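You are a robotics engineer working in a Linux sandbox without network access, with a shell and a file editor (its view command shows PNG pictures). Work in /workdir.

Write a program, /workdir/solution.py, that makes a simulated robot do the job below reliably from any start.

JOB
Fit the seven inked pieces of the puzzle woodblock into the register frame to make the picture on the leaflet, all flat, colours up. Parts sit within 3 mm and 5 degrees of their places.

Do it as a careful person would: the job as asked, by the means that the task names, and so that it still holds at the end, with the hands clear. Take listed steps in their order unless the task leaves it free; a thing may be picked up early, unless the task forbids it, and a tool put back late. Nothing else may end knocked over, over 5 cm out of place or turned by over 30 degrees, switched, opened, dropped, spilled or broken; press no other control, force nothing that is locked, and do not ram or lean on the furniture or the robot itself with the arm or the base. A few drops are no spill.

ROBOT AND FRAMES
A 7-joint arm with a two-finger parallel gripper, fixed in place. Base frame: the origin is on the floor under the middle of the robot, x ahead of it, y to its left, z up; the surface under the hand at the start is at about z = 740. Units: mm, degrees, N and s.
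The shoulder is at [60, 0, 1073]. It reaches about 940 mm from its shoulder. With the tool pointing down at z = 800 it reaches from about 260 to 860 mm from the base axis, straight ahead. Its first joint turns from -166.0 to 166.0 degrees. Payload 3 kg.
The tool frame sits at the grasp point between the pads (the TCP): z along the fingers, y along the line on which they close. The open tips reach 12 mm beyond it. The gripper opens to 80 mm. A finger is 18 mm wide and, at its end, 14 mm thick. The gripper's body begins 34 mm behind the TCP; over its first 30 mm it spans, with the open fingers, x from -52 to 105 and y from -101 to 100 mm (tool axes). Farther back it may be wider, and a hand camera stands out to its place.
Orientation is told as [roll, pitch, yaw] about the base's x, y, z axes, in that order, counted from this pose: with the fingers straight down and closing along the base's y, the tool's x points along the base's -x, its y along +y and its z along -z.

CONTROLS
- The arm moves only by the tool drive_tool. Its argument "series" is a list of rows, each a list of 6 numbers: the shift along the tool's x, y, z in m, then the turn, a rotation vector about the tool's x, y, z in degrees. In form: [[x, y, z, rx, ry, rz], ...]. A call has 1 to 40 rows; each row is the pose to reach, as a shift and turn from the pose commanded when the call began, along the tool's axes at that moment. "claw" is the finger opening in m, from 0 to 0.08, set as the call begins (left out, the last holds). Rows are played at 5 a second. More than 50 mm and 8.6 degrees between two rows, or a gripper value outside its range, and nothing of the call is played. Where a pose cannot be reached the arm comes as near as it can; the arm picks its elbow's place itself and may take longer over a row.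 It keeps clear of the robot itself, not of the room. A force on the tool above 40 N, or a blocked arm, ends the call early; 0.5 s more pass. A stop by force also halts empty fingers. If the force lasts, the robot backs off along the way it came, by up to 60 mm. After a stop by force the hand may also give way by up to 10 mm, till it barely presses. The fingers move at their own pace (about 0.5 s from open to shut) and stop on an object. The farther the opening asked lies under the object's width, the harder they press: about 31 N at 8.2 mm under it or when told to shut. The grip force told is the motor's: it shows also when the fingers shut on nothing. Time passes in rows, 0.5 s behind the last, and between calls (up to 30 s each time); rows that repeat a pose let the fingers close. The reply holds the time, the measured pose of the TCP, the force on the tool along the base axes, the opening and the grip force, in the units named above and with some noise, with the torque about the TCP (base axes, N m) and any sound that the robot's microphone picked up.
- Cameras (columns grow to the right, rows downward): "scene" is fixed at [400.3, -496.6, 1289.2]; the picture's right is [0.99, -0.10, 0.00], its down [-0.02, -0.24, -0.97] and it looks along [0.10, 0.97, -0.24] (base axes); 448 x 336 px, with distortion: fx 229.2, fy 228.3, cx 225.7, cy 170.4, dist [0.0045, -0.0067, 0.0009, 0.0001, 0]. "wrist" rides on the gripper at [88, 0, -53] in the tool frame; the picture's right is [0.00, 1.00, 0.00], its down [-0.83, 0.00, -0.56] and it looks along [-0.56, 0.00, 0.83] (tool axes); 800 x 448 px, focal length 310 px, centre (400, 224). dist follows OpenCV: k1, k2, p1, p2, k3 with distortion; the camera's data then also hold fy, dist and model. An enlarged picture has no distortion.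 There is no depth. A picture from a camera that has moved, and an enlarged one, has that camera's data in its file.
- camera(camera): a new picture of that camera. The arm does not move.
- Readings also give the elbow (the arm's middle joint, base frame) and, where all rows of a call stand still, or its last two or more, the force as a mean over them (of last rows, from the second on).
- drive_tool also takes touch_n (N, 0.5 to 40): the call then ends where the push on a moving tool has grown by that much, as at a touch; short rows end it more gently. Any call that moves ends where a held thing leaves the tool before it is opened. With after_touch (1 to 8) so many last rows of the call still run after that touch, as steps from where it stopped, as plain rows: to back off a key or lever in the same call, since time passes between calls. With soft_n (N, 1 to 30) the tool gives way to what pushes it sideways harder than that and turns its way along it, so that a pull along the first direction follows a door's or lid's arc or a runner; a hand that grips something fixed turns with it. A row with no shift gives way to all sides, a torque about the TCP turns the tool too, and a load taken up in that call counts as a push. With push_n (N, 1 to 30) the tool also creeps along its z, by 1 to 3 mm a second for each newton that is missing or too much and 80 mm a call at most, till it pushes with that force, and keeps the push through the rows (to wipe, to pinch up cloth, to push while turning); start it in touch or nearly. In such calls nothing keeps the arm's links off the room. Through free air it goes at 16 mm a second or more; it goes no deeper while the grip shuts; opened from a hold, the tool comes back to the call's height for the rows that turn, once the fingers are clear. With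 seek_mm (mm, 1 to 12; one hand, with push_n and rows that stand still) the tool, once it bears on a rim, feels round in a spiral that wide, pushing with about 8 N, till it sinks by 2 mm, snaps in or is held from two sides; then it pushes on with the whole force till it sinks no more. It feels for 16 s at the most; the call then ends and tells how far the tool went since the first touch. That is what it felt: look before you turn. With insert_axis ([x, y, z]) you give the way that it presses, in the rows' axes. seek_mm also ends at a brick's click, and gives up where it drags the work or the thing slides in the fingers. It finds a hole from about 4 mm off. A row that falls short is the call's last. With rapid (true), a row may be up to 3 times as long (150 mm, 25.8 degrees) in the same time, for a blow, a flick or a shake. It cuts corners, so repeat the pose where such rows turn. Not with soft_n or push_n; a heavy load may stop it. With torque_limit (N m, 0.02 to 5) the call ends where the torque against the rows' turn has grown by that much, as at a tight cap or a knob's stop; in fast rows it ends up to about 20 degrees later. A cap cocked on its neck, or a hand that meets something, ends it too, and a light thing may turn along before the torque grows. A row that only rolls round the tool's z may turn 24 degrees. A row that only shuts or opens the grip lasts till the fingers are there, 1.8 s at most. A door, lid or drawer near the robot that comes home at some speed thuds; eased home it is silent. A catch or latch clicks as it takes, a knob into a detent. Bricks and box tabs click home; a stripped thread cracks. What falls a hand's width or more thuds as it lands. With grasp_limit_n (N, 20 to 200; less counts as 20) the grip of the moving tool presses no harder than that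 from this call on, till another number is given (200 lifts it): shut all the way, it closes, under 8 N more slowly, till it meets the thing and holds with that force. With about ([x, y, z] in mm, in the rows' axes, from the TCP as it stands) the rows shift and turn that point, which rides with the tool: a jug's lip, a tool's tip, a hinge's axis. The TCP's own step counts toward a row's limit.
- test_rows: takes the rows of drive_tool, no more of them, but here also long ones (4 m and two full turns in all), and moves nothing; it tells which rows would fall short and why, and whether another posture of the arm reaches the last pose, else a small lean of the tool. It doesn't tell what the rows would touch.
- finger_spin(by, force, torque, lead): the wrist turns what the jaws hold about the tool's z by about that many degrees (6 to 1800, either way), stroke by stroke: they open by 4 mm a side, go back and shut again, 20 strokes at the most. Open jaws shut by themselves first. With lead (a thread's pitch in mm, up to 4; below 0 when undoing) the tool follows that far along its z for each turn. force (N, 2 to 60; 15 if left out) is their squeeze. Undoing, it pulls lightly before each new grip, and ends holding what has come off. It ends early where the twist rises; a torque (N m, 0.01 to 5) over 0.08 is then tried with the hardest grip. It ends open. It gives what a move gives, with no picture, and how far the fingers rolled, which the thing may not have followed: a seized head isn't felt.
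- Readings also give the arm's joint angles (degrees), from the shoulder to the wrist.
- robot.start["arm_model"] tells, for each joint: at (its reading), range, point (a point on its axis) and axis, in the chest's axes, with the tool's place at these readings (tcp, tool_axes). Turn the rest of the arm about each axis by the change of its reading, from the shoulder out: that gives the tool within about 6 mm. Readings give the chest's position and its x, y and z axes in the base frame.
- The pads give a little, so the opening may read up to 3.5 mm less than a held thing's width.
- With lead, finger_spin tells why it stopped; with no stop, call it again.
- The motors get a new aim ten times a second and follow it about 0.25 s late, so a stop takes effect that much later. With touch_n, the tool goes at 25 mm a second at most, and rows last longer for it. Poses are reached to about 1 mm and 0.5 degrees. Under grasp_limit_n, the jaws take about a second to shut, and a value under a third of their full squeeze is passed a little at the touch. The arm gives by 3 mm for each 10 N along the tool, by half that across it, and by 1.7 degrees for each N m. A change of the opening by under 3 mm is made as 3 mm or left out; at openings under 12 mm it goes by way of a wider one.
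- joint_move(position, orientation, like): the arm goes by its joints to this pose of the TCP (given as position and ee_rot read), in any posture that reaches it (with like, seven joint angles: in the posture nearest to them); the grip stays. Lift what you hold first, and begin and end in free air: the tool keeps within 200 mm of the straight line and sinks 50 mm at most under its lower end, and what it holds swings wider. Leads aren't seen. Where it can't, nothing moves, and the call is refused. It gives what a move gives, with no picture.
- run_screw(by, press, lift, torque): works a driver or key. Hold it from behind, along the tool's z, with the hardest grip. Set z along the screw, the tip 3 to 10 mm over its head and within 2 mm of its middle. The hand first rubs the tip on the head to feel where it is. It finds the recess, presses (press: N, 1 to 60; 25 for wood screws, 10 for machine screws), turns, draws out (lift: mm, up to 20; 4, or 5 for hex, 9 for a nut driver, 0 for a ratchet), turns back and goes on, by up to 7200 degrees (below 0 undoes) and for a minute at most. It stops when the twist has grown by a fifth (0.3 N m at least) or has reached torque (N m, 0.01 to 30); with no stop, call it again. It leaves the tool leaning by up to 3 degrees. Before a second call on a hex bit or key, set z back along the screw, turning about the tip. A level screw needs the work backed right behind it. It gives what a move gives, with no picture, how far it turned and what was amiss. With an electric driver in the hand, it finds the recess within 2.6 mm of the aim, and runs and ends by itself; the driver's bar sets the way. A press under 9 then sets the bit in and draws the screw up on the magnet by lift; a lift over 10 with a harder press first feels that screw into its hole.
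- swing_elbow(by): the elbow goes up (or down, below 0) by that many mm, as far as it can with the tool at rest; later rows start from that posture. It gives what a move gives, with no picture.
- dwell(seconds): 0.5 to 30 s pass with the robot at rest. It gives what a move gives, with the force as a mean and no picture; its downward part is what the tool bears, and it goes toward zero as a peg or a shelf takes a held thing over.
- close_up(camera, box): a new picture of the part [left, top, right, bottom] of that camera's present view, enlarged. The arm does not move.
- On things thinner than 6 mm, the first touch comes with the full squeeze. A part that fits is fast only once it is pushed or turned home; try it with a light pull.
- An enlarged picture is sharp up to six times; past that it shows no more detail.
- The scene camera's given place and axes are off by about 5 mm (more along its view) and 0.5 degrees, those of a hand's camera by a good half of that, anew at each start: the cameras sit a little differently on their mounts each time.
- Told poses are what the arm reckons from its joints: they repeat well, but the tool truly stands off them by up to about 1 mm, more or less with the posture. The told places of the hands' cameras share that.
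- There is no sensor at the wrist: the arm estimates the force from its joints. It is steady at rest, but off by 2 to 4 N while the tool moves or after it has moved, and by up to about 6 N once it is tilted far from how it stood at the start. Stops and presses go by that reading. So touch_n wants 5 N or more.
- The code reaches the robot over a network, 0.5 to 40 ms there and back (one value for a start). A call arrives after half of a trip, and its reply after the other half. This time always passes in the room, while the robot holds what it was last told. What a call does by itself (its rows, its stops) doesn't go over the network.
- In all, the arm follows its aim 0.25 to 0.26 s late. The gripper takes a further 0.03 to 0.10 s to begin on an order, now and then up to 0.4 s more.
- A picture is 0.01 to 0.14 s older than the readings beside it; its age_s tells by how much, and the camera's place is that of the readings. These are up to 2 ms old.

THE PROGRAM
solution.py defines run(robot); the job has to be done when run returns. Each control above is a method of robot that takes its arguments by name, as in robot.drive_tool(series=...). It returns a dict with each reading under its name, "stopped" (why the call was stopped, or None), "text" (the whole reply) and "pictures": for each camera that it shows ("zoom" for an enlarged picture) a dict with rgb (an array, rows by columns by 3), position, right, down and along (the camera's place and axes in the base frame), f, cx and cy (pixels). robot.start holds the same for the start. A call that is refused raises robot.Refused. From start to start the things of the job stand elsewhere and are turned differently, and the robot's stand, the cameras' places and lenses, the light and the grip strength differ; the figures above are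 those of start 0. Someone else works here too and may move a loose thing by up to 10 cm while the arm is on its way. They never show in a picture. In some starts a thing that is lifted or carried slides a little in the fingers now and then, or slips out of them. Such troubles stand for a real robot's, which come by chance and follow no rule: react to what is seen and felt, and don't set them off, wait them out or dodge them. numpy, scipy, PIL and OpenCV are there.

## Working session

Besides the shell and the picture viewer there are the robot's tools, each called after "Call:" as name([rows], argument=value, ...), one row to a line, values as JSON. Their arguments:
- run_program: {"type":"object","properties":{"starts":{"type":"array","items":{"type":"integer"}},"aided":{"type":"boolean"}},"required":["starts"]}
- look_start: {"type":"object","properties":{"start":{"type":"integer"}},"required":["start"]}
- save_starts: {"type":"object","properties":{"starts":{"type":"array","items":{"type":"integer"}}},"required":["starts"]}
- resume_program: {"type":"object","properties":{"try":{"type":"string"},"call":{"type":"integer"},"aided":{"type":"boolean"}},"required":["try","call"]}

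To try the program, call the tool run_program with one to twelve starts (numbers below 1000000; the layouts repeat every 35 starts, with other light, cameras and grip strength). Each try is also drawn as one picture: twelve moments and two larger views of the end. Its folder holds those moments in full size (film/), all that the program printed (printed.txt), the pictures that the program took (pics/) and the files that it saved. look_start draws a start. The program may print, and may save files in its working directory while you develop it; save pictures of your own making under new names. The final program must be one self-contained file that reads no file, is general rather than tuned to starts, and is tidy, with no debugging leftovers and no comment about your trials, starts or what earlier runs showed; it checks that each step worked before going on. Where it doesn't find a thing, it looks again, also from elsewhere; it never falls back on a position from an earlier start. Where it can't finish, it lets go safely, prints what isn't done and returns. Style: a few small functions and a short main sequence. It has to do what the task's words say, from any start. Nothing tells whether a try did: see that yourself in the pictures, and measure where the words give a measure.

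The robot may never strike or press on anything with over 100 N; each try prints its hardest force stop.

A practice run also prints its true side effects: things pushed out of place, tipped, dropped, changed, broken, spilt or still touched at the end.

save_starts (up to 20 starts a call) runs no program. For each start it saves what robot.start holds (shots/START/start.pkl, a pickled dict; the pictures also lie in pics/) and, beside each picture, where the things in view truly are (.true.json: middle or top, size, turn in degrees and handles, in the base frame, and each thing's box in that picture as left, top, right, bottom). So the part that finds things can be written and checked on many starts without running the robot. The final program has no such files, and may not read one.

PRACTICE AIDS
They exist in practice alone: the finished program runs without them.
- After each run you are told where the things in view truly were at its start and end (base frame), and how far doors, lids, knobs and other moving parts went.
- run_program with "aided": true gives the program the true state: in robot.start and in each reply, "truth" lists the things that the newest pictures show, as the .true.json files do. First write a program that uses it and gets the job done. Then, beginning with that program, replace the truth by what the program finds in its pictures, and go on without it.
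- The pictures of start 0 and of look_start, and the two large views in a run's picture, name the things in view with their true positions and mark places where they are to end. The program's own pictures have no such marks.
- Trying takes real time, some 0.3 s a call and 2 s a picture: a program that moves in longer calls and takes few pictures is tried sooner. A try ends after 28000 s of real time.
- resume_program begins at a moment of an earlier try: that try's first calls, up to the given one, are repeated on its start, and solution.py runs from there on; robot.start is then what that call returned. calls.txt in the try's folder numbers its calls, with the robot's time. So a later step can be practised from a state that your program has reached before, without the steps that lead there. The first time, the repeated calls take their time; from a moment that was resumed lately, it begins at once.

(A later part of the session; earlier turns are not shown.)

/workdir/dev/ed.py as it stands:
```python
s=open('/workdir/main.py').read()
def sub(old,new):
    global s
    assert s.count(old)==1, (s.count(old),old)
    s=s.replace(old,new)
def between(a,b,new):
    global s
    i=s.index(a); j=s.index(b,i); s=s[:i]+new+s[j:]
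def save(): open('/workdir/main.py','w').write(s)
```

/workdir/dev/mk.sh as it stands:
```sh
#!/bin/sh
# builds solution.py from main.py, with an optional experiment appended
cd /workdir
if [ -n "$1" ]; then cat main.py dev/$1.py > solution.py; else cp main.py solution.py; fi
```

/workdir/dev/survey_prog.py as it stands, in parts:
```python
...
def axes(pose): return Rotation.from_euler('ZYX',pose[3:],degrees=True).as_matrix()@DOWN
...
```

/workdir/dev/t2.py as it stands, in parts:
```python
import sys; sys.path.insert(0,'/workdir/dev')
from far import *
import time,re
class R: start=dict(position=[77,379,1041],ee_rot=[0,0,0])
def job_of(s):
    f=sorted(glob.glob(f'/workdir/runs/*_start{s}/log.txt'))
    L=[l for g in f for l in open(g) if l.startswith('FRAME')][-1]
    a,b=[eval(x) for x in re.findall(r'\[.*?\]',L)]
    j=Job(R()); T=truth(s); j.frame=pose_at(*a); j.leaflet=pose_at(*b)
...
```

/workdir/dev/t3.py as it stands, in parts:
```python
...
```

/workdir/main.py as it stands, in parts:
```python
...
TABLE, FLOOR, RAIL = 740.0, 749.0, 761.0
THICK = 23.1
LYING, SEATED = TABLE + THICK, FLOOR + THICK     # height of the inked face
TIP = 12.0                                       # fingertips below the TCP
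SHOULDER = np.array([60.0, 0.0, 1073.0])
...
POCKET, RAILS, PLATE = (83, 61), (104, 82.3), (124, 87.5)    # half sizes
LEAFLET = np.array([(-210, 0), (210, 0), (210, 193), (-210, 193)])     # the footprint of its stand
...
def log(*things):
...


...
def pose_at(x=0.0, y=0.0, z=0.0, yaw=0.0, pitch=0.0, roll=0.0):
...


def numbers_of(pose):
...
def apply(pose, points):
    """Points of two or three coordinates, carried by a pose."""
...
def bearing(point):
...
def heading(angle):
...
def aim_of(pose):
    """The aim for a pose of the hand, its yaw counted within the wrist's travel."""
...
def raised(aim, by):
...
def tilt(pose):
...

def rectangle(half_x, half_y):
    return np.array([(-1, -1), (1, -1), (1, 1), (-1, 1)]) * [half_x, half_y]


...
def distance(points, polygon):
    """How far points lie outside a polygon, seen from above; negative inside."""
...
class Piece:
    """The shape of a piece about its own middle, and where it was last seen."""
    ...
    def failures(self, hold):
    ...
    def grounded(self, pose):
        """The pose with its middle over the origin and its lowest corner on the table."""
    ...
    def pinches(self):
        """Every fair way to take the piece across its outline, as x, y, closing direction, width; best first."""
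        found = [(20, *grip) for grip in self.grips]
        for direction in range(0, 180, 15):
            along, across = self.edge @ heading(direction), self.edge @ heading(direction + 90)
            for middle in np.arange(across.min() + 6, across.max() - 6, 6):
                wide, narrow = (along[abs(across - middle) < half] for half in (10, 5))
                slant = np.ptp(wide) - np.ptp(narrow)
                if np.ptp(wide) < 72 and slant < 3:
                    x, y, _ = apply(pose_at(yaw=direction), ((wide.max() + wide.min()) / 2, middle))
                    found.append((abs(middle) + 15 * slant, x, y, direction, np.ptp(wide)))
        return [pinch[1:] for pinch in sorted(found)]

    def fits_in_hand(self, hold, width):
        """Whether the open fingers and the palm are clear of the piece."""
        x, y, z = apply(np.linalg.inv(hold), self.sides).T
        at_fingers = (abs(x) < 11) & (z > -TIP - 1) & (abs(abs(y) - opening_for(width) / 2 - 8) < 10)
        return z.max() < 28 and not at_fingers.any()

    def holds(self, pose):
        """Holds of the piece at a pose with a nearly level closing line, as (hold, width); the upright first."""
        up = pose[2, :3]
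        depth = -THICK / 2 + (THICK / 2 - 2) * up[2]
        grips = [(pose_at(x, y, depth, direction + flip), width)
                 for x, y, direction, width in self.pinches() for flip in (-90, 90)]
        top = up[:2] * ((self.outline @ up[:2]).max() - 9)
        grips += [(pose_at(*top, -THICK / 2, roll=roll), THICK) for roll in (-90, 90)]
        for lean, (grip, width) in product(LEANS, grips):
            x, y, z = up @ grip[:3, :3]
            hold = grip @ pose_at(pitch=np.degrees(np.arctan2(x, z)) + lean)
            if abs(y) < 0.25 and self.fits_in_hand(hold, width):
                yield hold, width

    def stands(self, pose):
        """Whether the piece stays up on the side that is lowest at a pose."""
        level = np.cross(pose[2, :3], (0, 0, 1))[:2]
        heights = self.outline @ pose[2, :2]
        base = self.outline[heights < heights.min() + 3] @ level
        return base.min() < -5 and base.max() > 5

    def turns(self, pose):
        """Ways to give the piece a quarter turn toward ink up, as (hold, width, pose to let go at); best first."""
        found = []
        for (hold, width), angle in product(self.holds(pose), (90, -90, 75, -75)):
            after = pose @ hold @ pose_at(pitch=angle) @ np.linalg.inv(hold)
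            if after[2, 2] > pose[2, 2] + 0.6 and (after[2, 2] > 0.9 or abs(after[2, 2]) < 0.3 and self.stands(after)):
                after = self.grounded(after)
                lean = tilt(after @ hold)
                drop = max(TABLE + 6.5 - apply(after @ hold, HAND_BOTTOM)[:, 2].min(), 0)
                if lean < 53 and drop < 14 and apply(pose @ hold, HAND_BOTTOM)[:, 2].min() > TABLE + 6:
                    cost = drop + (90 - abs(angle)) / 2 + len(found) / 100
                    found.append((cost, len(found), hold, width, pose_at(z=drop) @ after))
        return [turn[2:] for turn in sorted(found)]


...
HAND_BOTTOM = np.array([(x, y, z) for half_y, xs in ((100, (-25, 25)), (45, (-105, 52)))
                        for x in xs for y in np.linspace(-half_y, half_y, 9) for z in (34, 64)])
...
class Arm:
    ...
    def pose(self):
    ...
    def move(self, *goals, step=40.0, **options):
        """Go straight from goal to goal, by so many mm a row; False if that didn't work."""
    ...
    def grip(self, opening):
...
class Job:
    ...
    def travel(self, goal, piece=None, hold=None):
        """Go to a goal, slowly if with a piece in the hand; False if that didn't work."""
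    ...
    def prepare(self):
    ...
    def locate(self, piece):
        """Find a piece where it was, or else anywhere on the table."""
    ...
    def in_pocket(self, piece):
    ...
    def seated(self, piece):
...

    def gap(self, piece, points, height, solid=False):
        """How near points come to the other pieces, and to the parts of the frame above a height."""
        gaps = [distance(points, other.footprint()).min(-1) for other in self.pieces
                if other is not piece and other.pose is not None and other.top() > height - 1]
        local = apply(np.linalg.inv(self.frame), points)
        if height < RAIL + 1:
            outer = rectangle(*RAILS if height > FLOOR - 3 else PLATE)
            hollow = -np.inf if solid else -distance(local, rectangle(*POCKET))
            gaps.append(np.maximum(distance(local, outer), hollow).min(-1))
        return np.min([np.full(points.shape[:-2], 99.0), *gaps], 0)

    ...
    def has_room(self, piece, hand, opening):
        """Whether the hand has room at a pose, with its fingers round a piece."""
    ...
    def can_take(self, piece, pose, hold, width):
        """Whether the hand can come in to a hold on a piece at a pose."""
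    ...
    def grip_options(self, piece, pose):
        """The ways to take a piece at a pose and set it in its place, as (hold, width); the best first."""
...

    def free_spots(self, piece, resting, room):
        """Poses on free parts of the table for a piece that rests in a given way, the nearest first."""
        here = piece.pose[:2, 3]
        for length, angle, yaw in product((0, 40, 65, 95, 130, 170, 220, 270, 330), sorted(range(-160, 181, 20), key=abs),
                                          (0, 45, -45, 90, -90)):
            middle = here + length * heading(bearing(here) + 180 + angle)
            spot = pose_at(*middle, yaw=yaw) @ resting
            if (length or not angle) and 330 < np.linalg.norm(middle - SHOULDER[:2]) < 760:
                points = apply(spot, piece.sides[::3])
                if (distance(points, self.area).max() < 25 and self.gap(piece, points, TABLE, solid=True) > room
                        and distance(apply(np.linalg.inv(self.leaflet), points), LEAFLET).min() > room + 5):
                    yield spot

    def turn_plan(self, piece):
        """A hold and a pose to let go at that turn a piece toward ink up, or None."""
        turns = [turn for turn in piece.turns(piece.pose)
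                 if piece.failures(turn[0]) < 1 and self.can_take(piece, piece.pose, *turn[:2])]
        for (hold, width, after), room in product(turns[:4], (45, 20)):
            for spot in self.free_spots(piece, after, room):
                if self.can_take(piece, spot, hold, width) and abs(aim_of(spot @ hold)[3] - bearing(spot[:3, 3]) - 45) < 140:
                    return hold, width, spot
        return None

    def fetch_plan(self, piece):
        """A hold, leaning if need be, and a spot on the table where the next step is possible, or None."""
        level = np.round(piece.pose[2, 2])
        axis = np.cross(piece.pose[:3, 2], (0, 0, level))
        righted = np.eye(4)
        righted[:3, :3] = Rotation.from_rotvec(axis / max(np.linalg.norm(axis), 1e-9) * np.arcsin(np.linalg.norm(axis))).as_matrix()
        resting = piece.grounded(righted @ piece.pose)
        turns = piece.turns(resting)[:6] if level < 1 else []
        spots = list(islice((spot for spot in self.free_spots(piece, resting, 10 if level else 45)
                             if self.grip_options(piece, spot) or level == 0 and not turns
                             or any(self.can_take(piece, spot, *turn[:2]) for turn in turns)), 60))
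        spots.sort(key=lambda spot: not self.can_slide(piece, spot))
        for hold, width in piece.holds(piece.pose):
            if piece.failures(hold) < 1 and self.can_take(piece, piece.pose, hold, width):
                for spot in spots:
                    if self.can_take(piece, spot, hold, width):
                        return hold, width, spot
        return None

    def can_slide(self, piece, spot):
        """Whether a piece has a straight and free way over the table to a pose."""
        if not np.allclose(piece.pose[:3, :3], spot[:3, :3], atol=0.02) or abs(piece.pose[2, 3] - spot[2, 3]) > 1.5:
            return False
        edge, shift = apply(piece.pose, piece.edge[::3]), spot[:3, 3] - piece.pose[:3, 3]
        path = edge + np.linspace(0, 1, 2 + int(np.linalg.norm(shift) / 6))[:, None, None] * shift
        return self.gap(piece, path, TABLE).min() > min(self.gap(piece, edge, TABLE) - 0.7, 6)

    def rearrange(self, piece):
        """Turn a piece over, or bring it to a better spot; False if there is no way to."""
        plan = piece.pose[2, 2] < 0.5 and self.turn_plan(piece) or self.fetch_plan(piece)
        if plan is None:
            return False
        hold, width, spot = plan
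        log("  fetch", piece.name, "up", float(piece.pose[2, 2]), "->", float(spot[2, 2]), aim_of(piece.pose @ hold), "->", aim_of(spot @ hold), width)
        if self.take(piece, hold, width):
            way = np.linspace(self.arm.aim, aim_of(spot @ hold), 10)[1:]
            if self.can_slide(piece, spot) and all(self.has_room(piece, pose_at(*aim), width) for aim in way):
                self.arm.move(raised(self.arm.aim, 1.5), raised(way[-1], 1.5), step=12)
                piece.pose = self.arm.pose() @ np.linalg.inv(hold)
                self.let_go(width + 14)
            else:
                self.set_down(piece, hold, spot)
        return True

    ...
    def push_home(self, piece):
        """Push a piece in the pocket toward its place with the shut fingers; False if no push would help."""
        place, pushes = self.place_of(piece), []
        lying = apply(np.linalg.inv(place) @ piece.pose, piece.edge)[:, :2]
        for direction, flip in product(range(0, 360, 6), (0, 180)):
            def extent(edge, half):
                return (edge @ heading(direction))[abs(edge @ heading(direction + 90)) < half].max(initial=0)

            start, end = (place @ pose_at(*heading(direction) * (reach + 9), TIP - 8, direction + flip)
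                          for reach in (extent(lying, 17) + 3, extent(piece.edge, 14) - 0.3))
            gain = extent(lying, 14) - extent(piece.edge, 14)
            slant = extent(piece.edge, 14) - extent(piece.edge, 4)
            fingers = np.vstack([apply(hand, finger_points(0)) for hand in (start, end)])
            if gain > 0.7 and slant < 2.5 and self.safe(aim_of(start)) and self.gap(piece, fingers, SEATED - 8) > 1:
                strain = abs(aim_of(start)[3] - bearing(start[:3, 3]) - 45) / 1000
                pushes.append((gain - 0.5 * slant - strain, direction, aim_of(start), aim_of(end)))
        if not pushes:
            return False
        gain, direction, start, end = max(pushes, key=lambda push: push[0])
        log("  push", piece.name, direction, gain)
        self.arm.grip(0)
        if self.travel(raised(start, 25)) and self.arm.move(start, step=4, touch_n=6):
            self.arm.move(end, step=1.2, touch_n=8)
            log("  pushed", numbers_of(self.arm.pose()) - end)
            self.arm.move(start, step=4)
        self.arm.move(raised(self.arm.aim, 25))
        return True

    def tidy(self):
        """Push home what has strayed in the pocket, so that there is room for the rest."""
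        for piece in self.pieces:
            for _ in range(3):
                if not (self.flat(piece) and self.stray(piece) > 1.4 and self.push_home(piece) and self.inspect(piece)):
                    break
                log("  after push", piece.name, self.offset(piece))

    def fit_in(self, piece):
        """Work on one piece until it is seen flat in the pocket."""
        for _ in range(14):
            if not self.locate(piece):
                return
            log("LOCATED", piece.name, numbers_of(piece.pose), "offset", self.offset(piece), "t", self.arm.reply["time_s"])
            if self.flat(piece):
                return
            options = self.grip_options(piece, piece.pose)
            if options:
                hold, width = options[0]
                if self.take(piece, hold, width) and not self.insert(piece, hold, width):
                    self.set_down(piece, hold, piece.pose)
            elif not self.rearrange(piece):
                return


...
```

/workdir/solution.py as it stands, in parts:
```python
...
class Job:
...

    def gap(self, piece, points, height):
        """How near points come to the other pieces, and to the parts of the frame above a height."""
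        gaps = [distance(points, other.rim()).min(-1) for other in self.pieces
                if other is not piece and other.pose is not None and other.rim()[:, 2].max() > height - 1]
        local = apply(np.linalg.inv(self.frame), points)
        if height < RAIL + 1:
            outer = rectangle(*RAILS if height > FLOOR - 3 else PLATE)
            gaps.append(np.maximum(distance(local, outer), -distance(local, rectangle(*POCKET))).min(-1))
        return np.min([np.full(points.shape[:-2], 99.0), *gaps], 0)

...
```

```bash
cd /workdir && python - <<'EOF'
exec(open('/workdir/dev/ed.py').read())
sub("np.arange(across.min() + 6, across.max() - 6, 6)","np.linspace(across.min() + 5, across.max() - 5, int(np.ptp(across) / 5))")
sub("depth = -THICK / 2 + (THICK / 2 - 2) * up[2]","depth = -2 if up[2] > -0.5 else 2 - THICK")
sub("return z.max() < 28 and","return z.max() < 30 and")
sub("cost = drop + (90 - abs(angle)) / 2 + len(found) / 100","cost = drop + (after[2, 3] - TABLE) / 10 + (90 - abs(angle)) / 3 + len(found) / 100")
between("    def fetch_plan(self","    def can_slide",'''    def topple_plan(self, piece, pose):
        """Where the shut fingers start and end a push that lays a standing piece on its back, or None."""
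        points, away = apply(pose, piece.sides), -pose[:3, 2] * [1, 1, 0]
        if abs(pose[2, 2]) > 0.3 or not self.is_free(piece, points + away * (points[:, 2:] - TABLE), 8):
            return None
        height = points[abs((points - pose[:3, 3]) @ np.cross(away, (0, 0, 1))) < 10, 2].max() - 5 + TIP
        for flip in (0, 180):
            start, end = (pose_at(*(pose[:3, 3] + away * by)[:2], height, np.degrees(np.arctan2(away[1], away[0])) + flip)
                          for by in (-16, 24))
            if self.has_room(piece, start, 0) and self.has_room(piece, end, 0):
                return aim_of(start), aim_of(end)
        return None

    def fetch_plan(self, piece):
        """A hold, leaning if need be, and a spot on the table where the next step is possible, or None."""
        resting = piece.grounded(righted(piece.pose))
        turns = piece.turns(resting)[:6]
        spots = list(islice((spot for spot in self.free_spots(piece, resting, 10)
                             if self.grip_options(piece, spot) or self.topple_plan(piece, spot)
                             or any(self.can_take(piece, spot, *turn[:2]) for turn in turns)), 60))
        spots.sort(key=lambda spot: not self.can_slide(piece, spot))
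        for hold, width in piece.holds(piece.pose):
            if piece.failures(hold) < 1 and self.can_take(piece, piece.pose, hold, width):
                for spot in spots:
                    if self.can_take(piece, spot, hold, width):
                        return hold, width, spot
        return None

''')
between("    def free_spots(self","    def turn_plan",'''    def is_free(self, piece, points, room):
        """Whether points lie over the part of the table that the job takes up, with room round them."""
        return (distance(points, self.area).max() < 25 and self.gap(piece, points, TABLE) > room
                and distance(apply(np.linalg.inv(self.frame), points), rectangle(*PLATE)).min() > room
                and distance(apply(np.linalg.inv(self.leaflet), points), LEAFLET).min() > room + 5)

    def free_spots(self, piece, resting, room):
        """Poses on free parts of the table for a piece that rests in a given way, the nearest first."""
        here, angles = piece.pose[:2, 3], sorted(range(-160, 181, 20), key=abs)
        for length, angle in [(0, 0), *product((40, 65, 95, 130, 170, 220, 270, 330), angles)]:
            middle = here + length * heading(bearing(here) + 180 + angle)
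            for yaw in (0, 45, -45, 90, -90) if 330 < np.linalg.norm(middle - SHOULDER[:2]) < 760 else ():
                spot = pose_at(*middle, yaw=yaw) @ resting
                if self.is_free(piece, apply(spot, piece.sides[::3]), room):
                    yield spot

''')
sub("def gap(self, piece, points, height, solid=False):","def gap(self, piece, points, height):")
sub("            hollow = -np.inf if solid else -distance(local, rectangle(*POCKET))\n            gaps.append(np.maximum(distance(local, outer), hollow).min(-1))",
 "            gaps.append(np.maximum(distance(local, outer), -distance(local, rectangle(*POCKET))).min(-1))")
sub('''def rectangle(''','''def righted(pose):
    """A pose turned by the least angle that makes its xy plane level or upright."""
    yaw, lean, spin = Rotation.from_matrix(pose[:3, :3] @ pose_at(roll=1e-3)[:3, :3]).as_euler("ZXZ", degrees=True)
    return pose_at(*pose[:3, 3], yaw, roll=90 * round(lean / 90)) @ pose_at(yaw=spin)


def rectangle(''')
between("    def rearrange(self","        hold, width, spot = plan",'''    def push(self, start, end, force):
        """Come down to an aim with the fingers shut, push toward another, and withdraw."""
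        arm = self.arm
        if self.travel(raised(start, 25)):
            arm.grip(0)
            if arm.move(start, step=4, touch_n=6):
                arm.move(end, step=np.clip(np.linalg.norm(end - start) / 12, 1.2, 3), touch_n=force)
                log("  pushed", numbers_of(arm.pose()) - end)
                arm.move(start, step=4)
            arm.move(raised(arm.aim, 25))

    def rearrange(self, piece):
        """Turn a piece over, or bring it to a better spot; False if there is no way to."""
        plan = self.turn_plan(piece)
        push = self.topple_plan(piece, piece.pose)
        if push and not plan:
            log("  topple", piece.name, *push)
            self.push(*push, 8)
            return True
        plan = plan or self.fetch_plan(piece)
        if plan is None:
            return False
''')
between("        self.arm.grip(0)\n        if self.travel(raised(start, 25))","    def tidy",'''        self.push(start, end, 8)
        return True

    def ease_in(self, piece):
        """Help down a piece that hangs in its place: a push from the side and a press on its high end."""
        if not self.in_pocket(piece):
            return False
        self.push_home(piece)
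        inner = apply(piece.pose, piece.front.inner * 0.7)
        x, y, z = inner[inner[:, 2].argmax()]
        start = aim_of(pose_at(x, y, z + TIP + 5, bearing((x, y))))
        log("  press", piece.name, start)
        self.push(start, np.r_[x, y, SEATED + TIP - 6, start[3:]], 15)
        return True

''')
sub("elif not self.rearrange(piece):","elif not (self.rearrange(piece) or self.ease_in(piece)):")
sub("        found = []\n        for (hold, width), angle in product(self.holds(pose), (90, -90, 75, -75)):","        found = []\n        for (hold, width), angle in product(self.holds(pose) if pose[2, 2] < 0.3 else (), (90, -90, 75, -75)):")
save()
EOF
python dev/t3.py; python dev/t2.py 1 2 5 10 13 16 31 2>&1 | tail -3
```

```text
hull 7 0.2
    [  0.   6. -21.] 69 [761. -25.] [764.  50.] up -0.26 drop 1.0 h 30.0
    [  0.   6. -21.] 69 [761.  46.] [768. -29.] up -0.26 drop 4.0 h 33.0
    [  0.   1. -21.] 69 [761. -25.] [764.  50.] up -0.26 drop 6.0 h 34.0
  then 1
    [ 0.  6. -2.] 69 [758.  42.] [775. -33.] up 0.97 drop 10.0
sea 125 0.3
    [-62.   2. -21.] 36 [761.  42.] [881. -48.] up -0.0 drop 0.0 h 165.0
    [-67.   2. -21.] 36 [761.  42.] [886. -48.] up -0.0 drop 0.0 h 165.0
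    [-82.   0. -21.] 34 [761.  42.] [900. -48.] up -0.0 drop 0.0 h 165.0
  then 54
    [-62.   2.  -2.] 36 [881. -42.] [762.  48.] up 1.0 drop 1.0
    [-67.   2.  -2.] 36 [886. -42.] [762.  48.] up 1.0 drop 1.0
headland 32 0.2
    [-25.  -3. -21.] 29 [761.  46.] [797. -44.] up -0.0 drop 0.0 h 76.0
    [-20.  -3. -21.] 29 [761.  46.] [795. -44.] up -0.0 drop 3.0 h 79.0
    [-11.  -2. -21.] 30 [761. -25.] [787.  50.] up -0.26 drop 0.0 h 80.0
  then 31
    [-20.  -3.  -2.] 29 [792. -42.] [762.  48.] up 1.0 drop 1.0
    [-25.  -3.  -2.] 29 [797. -42.] [762.  48.] up 1.0 drop 1.0
sail 13 0.2
    [ -2.  -4. -21.] 48 [761. -25.] [768.  50.] up -0.26 drop 0.0 h 75.0
    [ -2.   1. -21.] 46 [761. -25.] [773.  50.] up -0.26 drop 0.0 h 75.0
    [ -1.   5. -21.] 44 [761. -25.] [778.  50.] up -0.26 drop 0.0 h 75.0
  then 7
    [-1.  5. -2.] 44 [773.  46.] [769. -29.] up 0.97 drop 0.0
    [-1. 10. -2.] 42 [778.  46.] [770. -29.] up 0.97 drop 0.0
sky 47 0.1
    [-28. -10. -21.] 71 [761.  42.] [818. -48.] up -0.0 drop 0.0 h 93.0
    [-18. -10. -21.] 71 [761.  42.] [808. -48.] up -0.0 drop 0.0 h 93.0
    [-23. -10. -21.] 71 [761.  42.] [813. -48.] up -0.0 drop 0.0 h 93.0
  then 48
    [-28. -10.  -2.] 71 [818. -42.] [762.  48.] up 1.0 drop 1.0
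    [-18. -10.  -2.] 71 [808. -42.] [762.  48.] up 1.0 drop 1.0
sun 214 0.5
    [ -0.  -1. -21.] 41 [761. -25.] [764.  50.] up -0.26 drop 0.0 h 44.0
    [  2.  -3. -21.] 41 [761. -25.] [767.  50.] up -0.26 drop 0.0 h 45.0
    [  2.  -2. -21.] 41 [761. -25.] [767.  50.] up -0.26 drop 0.0 h 45.0
  then 10
    [-0. -1. -2.] 41 [760. -25.] [765.  50.] up 0.97 drop 0.0
    [ 2. -5. -2.] 41 [765. -25.] [767.  50.] up 0.97 drop 0.0
cloud 103 0.2
    [ -5. -27. -21.] 31 [761.  42.] [803. -48.] up -0.0 drop 0.0 h 87.0
    [ -5. -32. -21.] 30 [761.  42.] [808. -48.] up -0.0 drop 0.0 h 87.0
    [ -5. -26. -21.] 30 [761.  42.] [802. -48.] up -0.0 drop 0.0 h 87.0
  then 48
    [ -5. -26.  -2.] 30 [802. -42.] [762.  48.] up 1.0 drop 1.0
    [ -3. -18.  -2.] 34 [793. -42.] [762.  48.] up 1.0 drop 1.0
    print(s,p.name,None if pl is None else (np.round(pl[0]),round(pl[2]),(pl[3]-p.pose)[:2,3].round(),j.can_slide(p,(pl[3]-p.pose)[:3,3])),round(time.time()-t,1))
                                                            ~~~~~^^^^^^^
TypeError: type numpy.ndarray doesn't define __round__ method
```

```bash
cd /workdir && python - <<'EOF'
exec(open('/workdir/dev/ed.py').read())
sub("heights < heights.min() + 3] @ level","heights < heights.min() + 1.5] @ level")
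sub("base.min() < -5 and base.max() > 5","base.min() < -9 and base.max() > 9")
sub("        heights = self.outline @ pose[2, :2]\n        base = self.outline[","        heights = self.edge @ pose[2, :2]\n        base = self.edge[")
save()
EOF
sed -i 's/(np.round(pl\[0\]),round(pl\[2\]),(pl\[3\]-p.pose)\[:2,3\].round(),j.can_slide(p,(pl\[3\]-p.pose)\[:3,3\]))/(numbers_of(pl[0]).round(),round(pl[1]),(numbers_of(pl[2])-numbers_of(p.pose)).round(),j.can_slide(p,pl[2]))/' dev/t2.py
python dev/t3.py | grep -v "^    "; python dev/t2.py 1 2 5 13 16 31 12
cat > dev/exp_flip.py <<'EOF'


real_run = run


def reverse_turns(self, pose):
    found = []
    for (hold, width), angle in product(self.holds(pose) if pose[2, 2] > -0.3 else (), (90, -90, 75, -75)):
        after = pose @ hold @ pose_at(pitch=angle) @ np.linalg.inv(hold)
        if after[2, 2] < pose[2, 2] - 0.6 and (after[2, 2] < -0.9 or abs(after[2, 2]) < 0.3 and self.stands(after)):
            after = self.grounded(after)
            lean = tilt(after @ hold)
            drop = max(TABLE + 6.5 - apply(after @ hold, HAND_BOTTOM)[:, 2].min(), 0)
            if lean < 53 and drop < 22 and apply(pose @ hold, HAND_BOTTOM)[:, 2].min() > TABLE + 6:
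                cost = drop + (after[2, 3] - TABLE) / 10 + (90 - abs(angle)) / 3 + len(found) / 100
                found.append((cost, len(found), hold, width, pose_at(z=drop) @ after))
    return [turn[2:] for turn in sorted(found)]


def run(robot):
    job = Job(robot)
    job.prepare()
    for piece in job.pieces:
        turns = Piece.turns
        Piece.turns = reverse_turns
        topple, job.topple_plan = job.topple_plan, lambda *a: None
        options, job.grip_options = job.grip_options, lambda *a: []
        for _ in range(5):
            if not job.locate(piece):
                break
            log("EXP located", piece.name, "up", float(piece.pose[2, 2]), numbers_of(piece.pose), job.arm.reply["time_s"])
            if piece.pose[2, 2] < -0.9 or not job.rearrange(piece):
                break
        Piece.turns, job.topple_plan, job.grip_options = turns, topple, options
        log("EXP done", piece.name)
        piece.failed_holds = []
        if piece.pose is not None:
            job.fit_in(piece)
            job.tidy()
    print([piece.name for piece in job.pieces if not job.seated(piece)])
EOF
dev/mk.sh exp_flip
```

```text
hull 7 0.2
  then 1
sea 125 0.3
  then 54
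headland 32 0.2
  then 31
sail 13 0.2
  then 7
sky 47 0.1
  then 48
sun 2 0.3
  then 7
cloud 54 0.2
  then 48
1 sky (array([-28., -10.,  -2.,   0., -25.,   0.]), 71, array([-74., -60.,   0.,   0.,   0.,   0.]), np.True_) 1.4
1 sun (array([  5.,  -9.,  -2., -60.,   0.,   0.]), 41, array([-37., -14.,   0.,   0.,   0.,   0.]), np.True_) 1.2
2 cloud (array([  9.,  27.,  -2., 105.,  42.,   0.]), 64, array([-90., -94.,   0.,  -0.,   0.,   0.]), np.True_) 1.2
5 sail (array([ -3., -23.,  -2., -90.,  15.,   0.]), 53, array([ 68., 261.,   0.,  -0.,   0.,   0.]), np.False_) 0.6
13 cloud (array([ -10.,  -48.,   -2., -105.,   15.,    0.]), 25, array([-123.,  -42.,    0.,    0.,    0.,    0.]), np.True_) 1.1
16 cloud (array([ 1., 20., -2., 60., 25.,  0.]), 50, array([ -62., -114.,    0.,    0.,    0.,    0.]), np.True_) 0.8
31 hull (array([ 0.,  6., -2., 90., 15., -0.]), 69, array([-96.,  88.,   0.,   0.,   0.,   0.]), np.False_) 1.0
31 sea (array([54.,  3., -2.,  0.,  0.,  0.]), 39, array([ 13., -38.,   0.,   0.,   0.,   0.]), np.True_) 0.8
12 hull (array([ 0.,  6., -2., 90.,  0.,  0.]), 69, array([-40.,   4.,   0.,   0.,   0.,   0.]), np.True_) 1.1
```

Call:
run_program(starts=[4,6])

```text
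start 4: the program ran to its end; ended at 1993 s after 1164 calls; force stops 0; side effects: none; picture: runs/020_start4/film.png
truly, at the start (base frame, mm): sea piece middle [697.0, 152.0, 752.0], turned 29.0 degrees; hull piece middle [328.0, 405.0, 752.0], turned 17.0 degrees; sail piece middle [644.0, 537.0, 752.0], turned -146.0 degrees; headland piece middle [252.0, 694.0, 752.0], turned 26.0 degrees; sun piece middle [420.0, 337.0, 752.0], turned 59.0 degrees; sky piece middle [487.0, 674.0, 752.0], turned 97.0 degrees; cloud piece middle [314.0, 596.0, 752.0], turned 97.0 degrees
truly, at the end (base frame, mm): sea piece middle [590.0, 207.0, 752.0], turned -28.0 degrees; hull piece middle [373.0, 410.0, 752.0], turned 145.0 degrees; sail piece middle [724.0, 282.0, 776.0], turned -146.0 degrees; headland piece middle [557.0, 376.0, 761.0], turned -51.0 degrees; sun piece middle [574.0, 157.0, 752.0], turned 59.0 degrees; sky piece middle [574.0, 402.0, 761.0], turned -50.0 degrees; cloud piece middle [513.0, 465.0, 761.0], turned -52.0 degrees; leaflet middle [779.0, 616.0, 873.0], turned -51.0 degrees
['hull', 'sea', 'sail', 'sun']

start 6: the program ran to its end; ended at 1990 s after 1001 calls; force stops 10, the hardest at 84 N; side effects: none; picture: runs/020_start6/film.png
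truly, at the start (base frame, mm): sea piece middle [407.0, -171.0, 752.0], turned 158.0 degrees; hull piece middle [448.0, 54.0, 752.0], turned -115.0 degrees; sail piece middle [773.0, -257.0, 752.0], turned -165.0 degrees; headland piece middle [543.0, 331.0, 752.0], turned 152.0 degrees; sun piece middle [673.0, -187.0, 752.0], turned 45.0 degrees; sky piece middle [738.0, 37.0, 752.0], turned 94.0 degrees; cloud piece middle [689.0, 418.0, 752.0], turned -143.0 degrees
truly, at the end (base frame, mm): sea piece middle [544.0, 103.0, 761.0], turned -91.0 degrees; hull piece middle [397.0, -58.0, 752.0], turned -29.0 degrees; sail piece middle [571.0, -172.0, 776.0], turned -168.0 degrees; headland piece middle [579.0, 59.0, 761.0], turned -91.0 degrees; sun piece middle [663.0, -264.0, 752.0], turned 45.0 degrees; sky piece middle [738.0, 37.0, 752.0], turned 94.0 degrees; cloud piece middle [603.0, 154.0, 761.0], turned -91.0 degrees; leaflet middle [904.0, 98.0, 873.0], turned -91.0 degrees
['hull', 'sail', 'sky', 'sun']
```

```bash
cd /workdir && cat > dev/show.sh <<'EOF'
#!/bin/sh
# condensed log of a run
grep -av "^   fit\|^   search\|settled\|tilted\|ELBOW\|elbow now\|  shift\|   lower" /workdir/runs/$1/log.txt | sed 's/stopped in row/row/g; s/; the commanded pose.*//; s/the force on the tool changed by as much as was asked/TOUCH/g; s/chest axes.*//; s/the held thing left the tool/SLIP/; s/NOT ARRIVED/NA/; s/the force on the tool passed its limit at/FORCE/; s/(the readings.*//; s/offset \[[^]]*\]//; s/\(\.[0-9]\)[0-9]*/\1/g; s/-\?0\.0\b/0/g; s/,//g' | cut -c1-${2:-130}
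EOF
dev/show.sh 020_start4 | sed -n 6,110p
```

```text
calibrate [0 0 0 0 -1.7 -0.4 0.1 0.1 0.1 0] rms 0.1 0.2
FRAME [533.0 413.6 761.0 -50.5 0 0] LEAFLET [706.2 561.2 740 -50.5 0 0]
EXP located hull up 1.0 [328.1 405.6 763.1 16.7 0 0] 58.6
  fetch hull up 1.0 -> 0.2 [326.4 411.2 761.1 106.7 42.0 0] -> [324.4 398.8 775.1 61.7 -33.0 0] 69.3
  take hull True 69.3 69.3 30.1 [0 -0.1 -0.1 0 0.1 -0.1]
EXP located hull up -1.0 [310.3 371.4 739.6 -23.5 0 179.9] 87.5
EXP done hull
LOCATED hull [310 371.1 739.6 -23.6 0 179.9]  t 91.3
  fetch hull up -1.0 -> -0.2 [307.6 365.7 760.7 66.3 -25.0 0] -> [299.6 409.8 764.4 21.3 50 0] 69.3
  take hull True 68.6 69.3 29.4 [0 -0.2 0.1 0.3 0.2 -0.3]
LOCATED hull [286.3 404.2 753.3 -68.7 -0.1 89.1]  t 119.6
  fetch hull up 0 -> 0.9 [288.3 404.9 759.1 201.3 42.0 0.1] -> [325.3 387.8 775.2 111.1 -33.0 0.1] 69.3
  take hull True 68.4 69.3 30.1 [-0.1 0 0 0 -0.1 0.2]
LOCATED hull [312.8 371.5 764.6 20.8 5.0 -135.7]  t 152.5
  fetch hull up -0.7 -> -1.0 [320.5 354.1 775.5 110.8 0 5.0] -> [354.8 357.0 761.1 198.8 44.2 0] 69.3
  take hull False 0 69.3 23.4 [0.1 0.6 0.3 0.1 -0.1 0]
LOCATED hull [284.5 361.2 748.2 21.8 2.6 -141.1]  t 171.4
  fetch hull up -0.7 -> -1.0 [292.8 349.1 763.7 100 0 11.9] -> [322.9 376.4 761.1 185.9 37.3 0] 66.4
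  NA [292.8 349.1 763.7 100 0 11.9] [4.0 3.2 11.6 0.3 -0.5 0] row 1: SLIP
  take hull False 0 66.4 15.8 [0 0 0 0 0 0]
LOCATED hull [272.6 339.1 753.8 -169.5 0.4 -89.4]  t 191.3
  fetch hull up 0 -> 0 [272.2 341.0 747.9 100.4 0 -0.4] -> [329.0 351.2 745.2 55.4 -0.5 -0.4] 69.3
  NA [272.2 341.0 747.9 100.4 0 -0.4] [-0.1 0.4 5.0 0 0.2 0.1] row 11: TOUCH
  take hull False 79.6 69.3 0 [0 0 0 0 0 0]
LOCATED hull [272.8 339.6 752.2 -169.7 0.7 -89.3]  t 207.4
  fetch hull up 0 -> 0 [273.6 341.7 746.5 100 0 14.2] -> [311.2 496.6 745.6 100 -0.6 14.2] 66.8
  NA [273.6 341.7 746.5 100 0 14.2] [3.9 1.1 18.7 0 0.1 -0.1] row 8: TOUCH
  take hull False 76.4 66.8 0.2 [0 0 0 0 0 0]
LOCATED hull [272.6 339.6 752.2 -169.7 0.7 -89.4]  t 222.4
  fetch hull up 0 -> 0 [274.7 342.0 750.8 100.1 0 14.2] -> [312.2 496.9 749.9 100.1 -0.5 14.2] 66.3
  NA [274.7 342.0 750.8 100.1 0 14.2] [4.2 0.5 14.2 0.1 -0.1 -0.1] row 8: TOUCH
  take hull False 76.6 66.3 0.1 [0 0 0 0 0 0]
LOCATED hull [272.9 339.5 752.4 -169.7 0.5 -89.4]  t 240.3
  fetch hull up 0 -> 0 [272.5 341.4 751.0 100.2 0 -0.5] -> [365.0 359.3 749.7 100.2 -0.5 -0.5] 69.3
  NA [272.5 341.4 751.0 100.2 0 -0.5] [-0.3 0.6 1.7 0 0.2 0.4] row 10: TOUCH
  take hull False 79.6 69.3 0.2 [0 0 0 0 0 0]
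LOCATED hull [272.6 339.2 753.0 -169.6 0.5 -89.4]  t 255.2
  fetch hull up 0 -> 0 [276.0 341.9 755.8 100.2 0 14.4] -> [315.1 373.6 754.0 10.2 -0.5 14.4] 65.8
  NA [276.0 341.9 755.8 100.2 0 14.4] [2.4 0 9.4 0.1 0 0] row 8: TOUCH
  take hull False 75.4 65.8 0.1 [0 0 0 0 0 0]
LOCATED hull [272.5 339.1 752.8 -169.7 0.6 -89.5]  t 272.6
  fetch hull up 0 -> 0 [270.4 350.5 756.2 10.2 0 -0.4] -> [334.3 359.1 754.7 -34.7 0 0] 23.1
  take hull True 23.4 23.1 29.6 [0 -0.1 0 0 -0.3 0]
LOCATED hull [329.4 348.0 751.7 145.0 0.7 -89.1]  t 298.4
  topple hull [320.2 334.9 771.2 55.0 0 0] [343.1 367.6 771.2 55.0 0 0]
  pushed [-0.7 0.1 0.2 -0.1 -0.2 -0.2]
LOCATED hull [347.6 374.4 751.7 144.7 0.4 -89.4]  t 315.0
  topple hull [338.4 361.4 771.1 54.7 0 0] [361.4 394.0 771.1 54.7 0 0]
  pushed [-0.2 -0.1 0.1 -0.1 0.1 -0.3]
LOCATED hull [365.8 400.2 751.8 144.2 0.9 -89.5]  t 333.5
  fetch hull up 0 -> 0 [367.0 401.7 745.9 234.2 0 0.9] -> [360.2 392.4 745.5 234.2 0.4 0.9] 69.3
  NA [367.0 401.7 745.9 234.2 0 0.9] [-0.1 -0.1 7.9 0 -0.1 0.1] row 10: TOUCH
  take hull False 79.8 69.3 0 [0 0 0 0 0 0]
LOCATED hull [366.1 400.8 751.7 144.4 0.7 -89.2]  t 357.3
  fetch hull up 0 -> 0 [367.2 402.4 750.3 234.4 0 0.7] -> [360.5 393.0 749.9 234.4 0.7 0.7] 69.3
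  NA [367.2 402.4 750.3 234.4 0 0.7] [-0.3 0.3 2.9 0 0.1 -0.2] row 10: TOUCH
  take hull False 80 69.3 0 [0 0 0 0 0 0]
EXP located sea up 1.0 [702.1 151.1 763.0 28.6 0 0] 379.5
  fetch sea up 1.0 -> 0 [646.7 122.8 761.0 208.6 42.0 0] -> [696.0 158.7 880.8 -61.3 -48.0 0] 36.3
  take sea True 36.3 36.3 30.1 [0 0.2 0.1 0.1 0.1 0.4]
EXP located sea up 0 [697.3 161.1 818.9 -16.7 89.7 -135.2] 429.9
  fetch sea up 0 -> -0.9 [696.5 158.6 885.9 118.5 -25.0 -0.1] -> [592.6 182.6 779.2 163.3 50 -0.2] 36.3
  take sea True 36.1 36.3 29.8 [0 -0.6 0.5 -0.1 0.1 0]
EXP located sea up -1.0 [655.1 170.2 739.8 -17.3 0 179.9] 461.6
EXP done sea
LOCATED sea [655.3 170.1 739.8 -17.3 0 179.9]  t 465.1
  fetch sea up -1.0 -> -0.2 [634.1 180.7 760.9 162.6 25.0 0] -> [659.4 172.8 843.9 162.6 -50 0] 25.2
  take sea True 25.1 25.2 30.4 [0 0.2 0.1 0.1 0.2 0.2]
  no way to [612.5 164.4 1031.5 16.5 0 0]
  no way to [664.4 147.1 1031.5 126.5 0 0]
  no way to [624.6 200.8 1031.5 -53.4 0 0]
  no way to [636.7 141.5 1031.5 76.5 0 0]
  no way to [563.5 149.8 1106.5 16.5 0 0]
  no way to [694.9 106.0 1106.5 126.5 0 0]
  no way to [594.1 241.8 1106.5 -53.4 0 0]
  no way to [624.9 91.7 1106.5 76.5 0 0]
  no way to [511.2 134.3 1186.5 16.5 0 0]
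  no way to [727.4 62.2 1186.5 126.5 0 0]
  no way to [561.6 285.7 1186.5 -53.4 0 0]
  no way to [612.2 38.6 1186.5 76.5 0 0]
  NA [682.6 164.0 1090 162.3 -49.8 0.1] [0.5 0 -185.7 0 0 0] None [3.8 -1.9 -0.9] 
EXP located headland up 1.0 [258.5 691.7 762.9 25.9 0 0] 546.9
  fetch headland up 1.0 -> 0 [237.5 678.1 760.9 205.9 46.0 0] -> [266.5 685.7 796.8 160.9 -44.0 0] 28.6
  take headland True 28.3 28.6 30.1 [0.8 0 -0.2 -0.3 0 -0.2]
EXP located headland up 0 [270.6 687.8 772.7 -44.5 89.5 -25.9] 590.7
  fetch headland up 0 -> -0.9 [267.6 685.7 797.5 -18.4 -42.0 -0.2] -> [359.2 668.5 757.1 -18.7 33.0 -0.2] 28.6
  NA [239.1 695.4 831.0 -18.4 -42.0 -0.2] [12.5 -0.9 50.2 38.4 8.0 -0.2] None [1.3 2.9 2.6] 
EXP located headland up 0 [271.3 687.8 773.0 -44.6 89.6 -25.9] 614.3
  fetch headland up 0 -> -0.9 [268.3 685.7 797.8 161.4 50 0.2] -> [295.3 676.5 760.1 161.2 -25.0 0.1] 28.6
  take headland True 28.1 28.6 29.9 [0.3 -0.2 -0.2 -0.1 -0.4 -0.3]
EXP located headland up -1.0 [269.1 689.5 739.7 157.3 0 -179.9] 643.1
EXP done headland
LOCATED headland [269.2 689.6 739.6 157.5 0 -179.9]  t 646.4
  fetch headland up -1.0 -> -0.2 [278.2 683.4 760.7 157.5 -25.0 0] -> [262.4 690 786.7 157.5 50 0] 30.2
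  take headland True 28.1 30.2 30 [0.5 0.2 -0.2 0.3 -0.2 -0.4]
  NA [262.4 690 786.7 157.5 50 0] [0 0.3 4.3 0 -0.3 -0.3] row 6: TOUCH
LOCATED headland [269.5 685.5 771.9 -28.1 89.5 -8.0]  t 684.4
  fetch headland up 0 -> 1.0 [266.5 683.6 792.0 159.8 -42.0 0] -> [249.7 689.8 762.4 159.9 48.0 0.1] 29.2
  take headland True 28.5 29.2 29.8 [-0.2 -0.1 -0.1 0 0 -0.2]
LOCATED headland [270.5 684.1 763.0 -21.3 0 0]  t 714.9
  take headland True 27.7 28.8 29.9 [0 0.3 -0.4 0 -0.1 0.1]
  hold [-8.8 -2.1 6.8 6.0 0 0]
LOCATED headland [557.9 369.4 771.1 -50.7 0 0]  t 770.2
EXP located sail up 1.0 [636.6 541.1 763.1 -146.3 0 0] 776.8
  fetch sail up 1.0 -> 1.0 [637.2 532.3 761.1 33.6 0 0] -> [687.3 318.0 761.1 33.6 0 0] 71.1
```

```bash
cd /workdir && dev/show.sh 020_start4 | sed -n '110,$p' | grep -av "no way\|take .* True\|hold \[" | cut -c1-118 | head -60; echo; dev/show.sh 020_start6 | grep -a -B2 "FORCE" | cut -c1-125 | head -30
```

```text
  fetch sail up 1.0 -> 1.0 [637.2 532.3 761.1 33.6 0 0] -> [687.3 318.0 761.1 33.6 0 0] 71.1
EXP located sail up 1.0 [686.0 325.9 763.1 -146.3 0 0] 803.4
  fetch sail up 1.0 -> 0.2 [685.6 330.6 761.1 123.6 -25.0 0] -> [721.7 284.2 768.4 123.6 50 0] 48.1
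EXP located sail up -0.5 [616.4 178.1 804.7 95.3 27.1 -129.5] 834.9
  fetch sail up -0.5 -> 0 [624.4 190.2 823.7 203.9 0 3.0] -> [621.7 188.9 791.8 203.5 -34.5 4.4] 53.9
  take sail False 0 53.9 23.5 [-0.6 -0.1 0 0 -0.1 -0.3]
  NA [70.5 764.2 888.1 89.2 0 0] [105.2 -908.0 187.3 -123.9 6.0 0] None [1.8 -1.0 0.9] 
  NA [39.5 786.6 888.1 19.2 0 0] [136.3 -930.5 187.4 -53.9 6.2 0.2] None [1.6 -0.5 1.2] 
  NA [99.7 780.5 888.1 149.2 0 0] [76.1 -924.4 187.4 176.0 6.2 0.2] None [1.7 -0.5 1.2] 
  NA [69.8 713.1 963.1 89.2 0 0] [106.0 -857.0 112.4 -123.9 6.2 0.2] None [1.6 -0.5 1.1] 
  NA [-8.8 769.8 963.1 19.2 0 0] [184.7 -913.7 112.4 -53.9 6.2 0.2] None [1.6 -0.5 1.2] 
  NA [143.6 754.3 963.1 149.2 0 0] [32.2 -898.2 112.4 176.0 6.2 0.2] None [1.6 -0.6 1.1] 
  NA [69.1 658.5 1043.1 89.2 0 0] [106.7 -802.4 32.4 -123.9 6.2 0.2] None [1.7 -0.5 1.1] 
  NA [-60.3 751.9 1043.1 19.2 0 0] [236.2 -895.8 32.4 -53.9 6.2 0.2] None [1.7 -0.5 1.1] 
  NA [190.5 726.4 1043.1 149.2 0 0] [-14.6 -870.3 32.4 176.0 6.2 0.2] None [1.6 -0.5 1.2] 
  NA [270.2 -322.2 1095.5 12.8 7.6 0] [-69.2 129.7 -14.3 -130.1 -1.1 -0.1] None [1.4 1.5 1.8] 
EXP done sail
  NA [67.7 764.2 888.1 89.4 0 0] [100.3 -843.9 174.1 -115.3 5.4 -0.2] None [4.0 0.4 1.5] 
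  NA [36.5 786.5 888.1 19.4 0 0] [131.5 -866.6 174.1 -45.3 5.6 0.1] None [4.3 0.1 2.2] 
  NA [96.8 780.6 888.1 149.4 0 0] [71.3 -860.7 174.1 -175.3 5.6 0.1] None [4.4 0.1 2.3] 
  NA [67.1 713.1 963.1 89.4 0 0] [100.9 -793.2 99.1 -115.3 5.6 0.1] None [4.4 0.1 2.3] 
  NA [-11.6 769.5 963.1 19.4 0 0] [179.7 -849.6 99.1 -45.3 5.6 0.1] None [4.4 0 2.2] 
  NA [140.8 754.6 963.1 149.4 0 0] [27.2 -834.7 99.1 -175.3 5.6 0.1] None [4.5 0.1 2.2] 
  NA [66.6 658.5 1043.1 89.4 0 0] [101.4 -738.6 19.1 -115.3 5.6 0.1] None [4.4 0 2.2] 
  NA [-63.1 751.4 1043.1 19.4 0 0] [231.2 -831.5 19.1 -45.3 5.6 0.1] None [4.5 0.1 2.2] 
  NA [187.8 726.9 1043.1 149.4 0 0] [-19.7 -807.0 19.1 -175.3 5.6 0.1] None [4.5 0 2.2] 
EXP located sky up 1.0 [476.7 668.5 762.8 96.6 0 0] 1111.8
  fetch sky up 1.0 -> 1.0 [490.1 642.1 760.9 96.6 0 0] -> [456.0 615.4 761.1 6.6 0 0] 71.2
EXP located sky up 1.0 [482.0 628.0 762.7 6.5 0 0] 1142.3
  fetch sky up 1.0 -> 0 [464.8 615.7 760.8 186.5 42.0 0] -> [413.4 643.7 808.4 96.5 -48.0 0] 71.2
EXP located sky up 0 [423.2 641.9 788.2 -102.5 89.7 -18.9] 1177.8
  fetch sky up 0 -> 0 [412.7 642.9 815.9 96.4 0 0] -> [424.2 628.0 817.7 141.4 -0.2 0] 71.2
EXP located sky up 0 [433.1 634.7 789.9 89.1 89.8 127.7] 1216.1
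  fetch sky up 0 -> 0 [425.1 627.8 817.6 -38.6 0 0] -> [434.1 620.7 817.7 -38.6 0 0] 71.2
EXP located sky up 0 [442.2 627.7 790.1 177.3 89.8 -144.0] 1256.5
  fetch sky up 0 -> 0 [434.3 620.9 817.9 -38.6 0 0] -> [443.3 613.7 817.7 -38.6 -0.1 0] 71.2
EXP done sky
LOCATED sky [450.6 619.9 789.4 -150.7 89.9 -112.1]  t 1296.9
  fetch sky up 0 -> 1.0 [442.7 613.1 817.2 141.3 -42.0 0.1] -> [334.6 665.1 762.4 141.5 48.0 0.1] 71.2
LOCATED sky [362.7 655.1 762.6 -38.4 0 0]  t 1325.6
LOCATED sky [579.7 411.0 771.2 -50.4 0 0]  t 1377.0
EXP located sun up 1.0 [419.9 335.2 763.4 59.5 0 0] 1383.4
  fetch sun up 1.0 -> 1.0 [419.6 335.6 761.4 -30.4 0 0] -> [414.7 295.9 761.1 -30.4 0 0] 40.9
EXP located sun up 1.0 [414.0 294.8 763.2 59.6 0 0] 1405.7
  fetch sun up 1.0 -> 0.2 [415.3 294.2 761.2 -21.4 -25.0 0] -> [552.7 181.5 764.4 -21.3 50 0] 40.7
  NA [552.7 181.5 764.4 -21.3 50 0] [0.8 0.1 12.9 0 -0.2 0] row 2: TOUCH
EXP located sun up -1.0 [572.6 155.7 739.8 58.0 0 -179.9] 1434.5
EXP done sun
LOCATED sun [572.6 155.6 739.8 59.3 0 -179.9]  t 1439.3
  fetch sun up -1.0 -> -0.2 [571.5 156.4 760.9 140.3 -25.0 0] -> [565.2 161.7 764.4 140.3 50 0] 40.7
  NA [571.5 156.4 760.9 140.3 -25.0 0] [5.8 -4.8 16.8 0 0.1 0.1] row 5: TOUCH
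  take sun False 50.9 40.7 0.1 [0 0 0 0 0 0]
LOCATED sun [572.6 155.6 739.8 59.0 0 -179.9]  t 1463.6
  fetch sun up -1.0 -> -0.2 [571.6 156.5 760.9 -39.9 46.0 0] -> [565.3 161.8 767.6 -39.9 -29.0 0] 40.7
  NA [571.6 156.5 760.9 -39.9 46.0 0] [12.1 -10.6 15.4 0 0 0.3] row 6: TOUCH
  take sun False 50.9 40.7 0 [0 0 0 0 0 0]
LOCATED sun [572.5 155.7 739.7 59.4 0 -179.9]  t 1482.4
  fetch sun up -1.0 -> -1.0 [573.1 155.7 760.8 -30.5 0 0] -> [573.1 155.7 761.1 -30.5 0 0] 40.9
  NA [573.1 155.7 760.8 -30.5 0 0] [0 -0.1 14.5 0.1 0.3 -0.3] row 4: TOUCH
  take sun False 50.9 40.9 0 [0 0 0 0 0 0]

LOCATED sun [655.8 -247.3 760 57.1 -7.9 -90.5]  t 1608.0
  fetch sun up 0 -> 0.9 [657.5 -248.4 761.4 -32.4 -25.0 -1.1] -> [655.7 -246.1 765.7 -79.1 49.9 -1.6] 40.7
  NA [641.9 -237.5 802.2 -32.4 -25.0 -1.1] [0.2 0.6 3.8 0 0.5 -0.1] row 11: FORCE 40 N 
LOCATED sun [655.9 -247.2 759.6 57.5 -8.2 -90.5]  t 1616.5
  fetch sun up 0 -> 0.9 [658.3 -247.1 772.6 155.3 49.5 10.4] -> [665.0 -251.4 769.1 144.2 -24.8 7.4] 40.3
  NA [631.1 -225.6 801.3 155.3 49.5 10.4] [0.1 0.3 12.0 -0.1 0 0] row 36: FORCE 59 N 
LOCATED sun [656.0 -247.2 759.9 57.6 -8.3 -90.5]  t 1633.6
  fetch sun up 0 -> 0.9 [656.7 -249.7 773.0 137.8 49.2 -12.8] -> [663.7 -254.1 769.3 151.4 -24.7 -9.1] 40.5
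  NA [625.3 -234.8 801.6 137.8 49.2 -12.8] [2.7 -2.1 7.1 -0.3 0 -0.2] row 34: FORCE 75 N 
LOCATED sun [657.0 -247.4 758.2 57.4 -9.4 -90]  t 1651.6
  fetch sun up 0 -> 0.9 [659.3 -247.5 771.1 -30 -24.8 -6.1] -> [660.3 -257.0 768.9 -84.1 49.6 -8.5] 40.3
  NA [651.8 -240.2 793.1 -30 -24.8 -6.1] [-4.4 4.8 14.9 -0.1 -0.1 0] row 2: FORCE 71 N 
--
LOCATED sun [656.8 -247.5 758.4 57.6 -8.8 -90]  t 1663.7
  fetch sun up 0 -> 0.9 [658.9 -247.9 766.8 -29.5 -24.8 -6.8] -> [659.2 -252.9 769.2 -84.7 49.6 -9.5] 40.9
  NA [645.2 -234.0 807.4 -29.5 -24.8 -6.8] [-0.3 0.6 0.1 -0.1 0.1 0] row 11: FORCE 41 N 
LOCATED sun [656.6 -247.4 758.5 57.4 -8.9 -90]  t 1670.8
  fetch sun up 0 -> 0.9 [657.3 -250 771.6 -36.6 -24.6 9.8] -> [657.1 -257.7 771.2 -67.0 49.1 13.7] 40.5
  NA [646.8 -247.3 793.5 -36.6 -24.6 9.8] [-4.8 1.6 11.7 0.1 0.2 0] row 2: FORCE 51 N 
--
LOCATED sun [655.6 -247.2 760.4 57.6 -9.6 -90.5]  t 1683.7
  fetch sun up 0 -> 0.9 [657.6 -247.6 768.9 153.7 49.7 8.2] -> [660.8 -249.4 767.9 144.9 -24.8 5.8] 40.9
  NA [629.9 -226.8 797.7 153.7 49.7 8.2] [4.2 -1.5 13.0 0.2 0.4 0.3] row 36: FORCE 84 N 
LOCATED sun [656.7 -247.3 758.8 57.6 -9.5 -90.2]  t 1700.8
  fetch sun up 0 -> 0.9 [658.4 -248.4 760.2 147.0 46.0 -0.7] -> [655.6 -246.7 768.1 147.9 -29.0 -0.6] 40.7
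  NA [630.9 -231.3 791.4 147.0 46.0 -0.7] [1.7 -0.5 11.3 -0.3 0 -0.2] row 34: FORCE 68 N 
LOCATED sun [656.6 -247.2 758.8 57.3 -9.3 -90.1]  t 1716.9
  fetch sun up 0 -> 0.9 [657.7 -249.3 767.4 -36.9 -24.6 10.2] -> [656.3 -253.3 771.5 -66.6 49.1 14.3] 40.9
  NA [645.2 -246.3 792.9 -36.9 -24.6 10.2] [-4.0 0.4 11.9 -0.1 0.1 0.1] row 2: FORCE 40 N 
--
```

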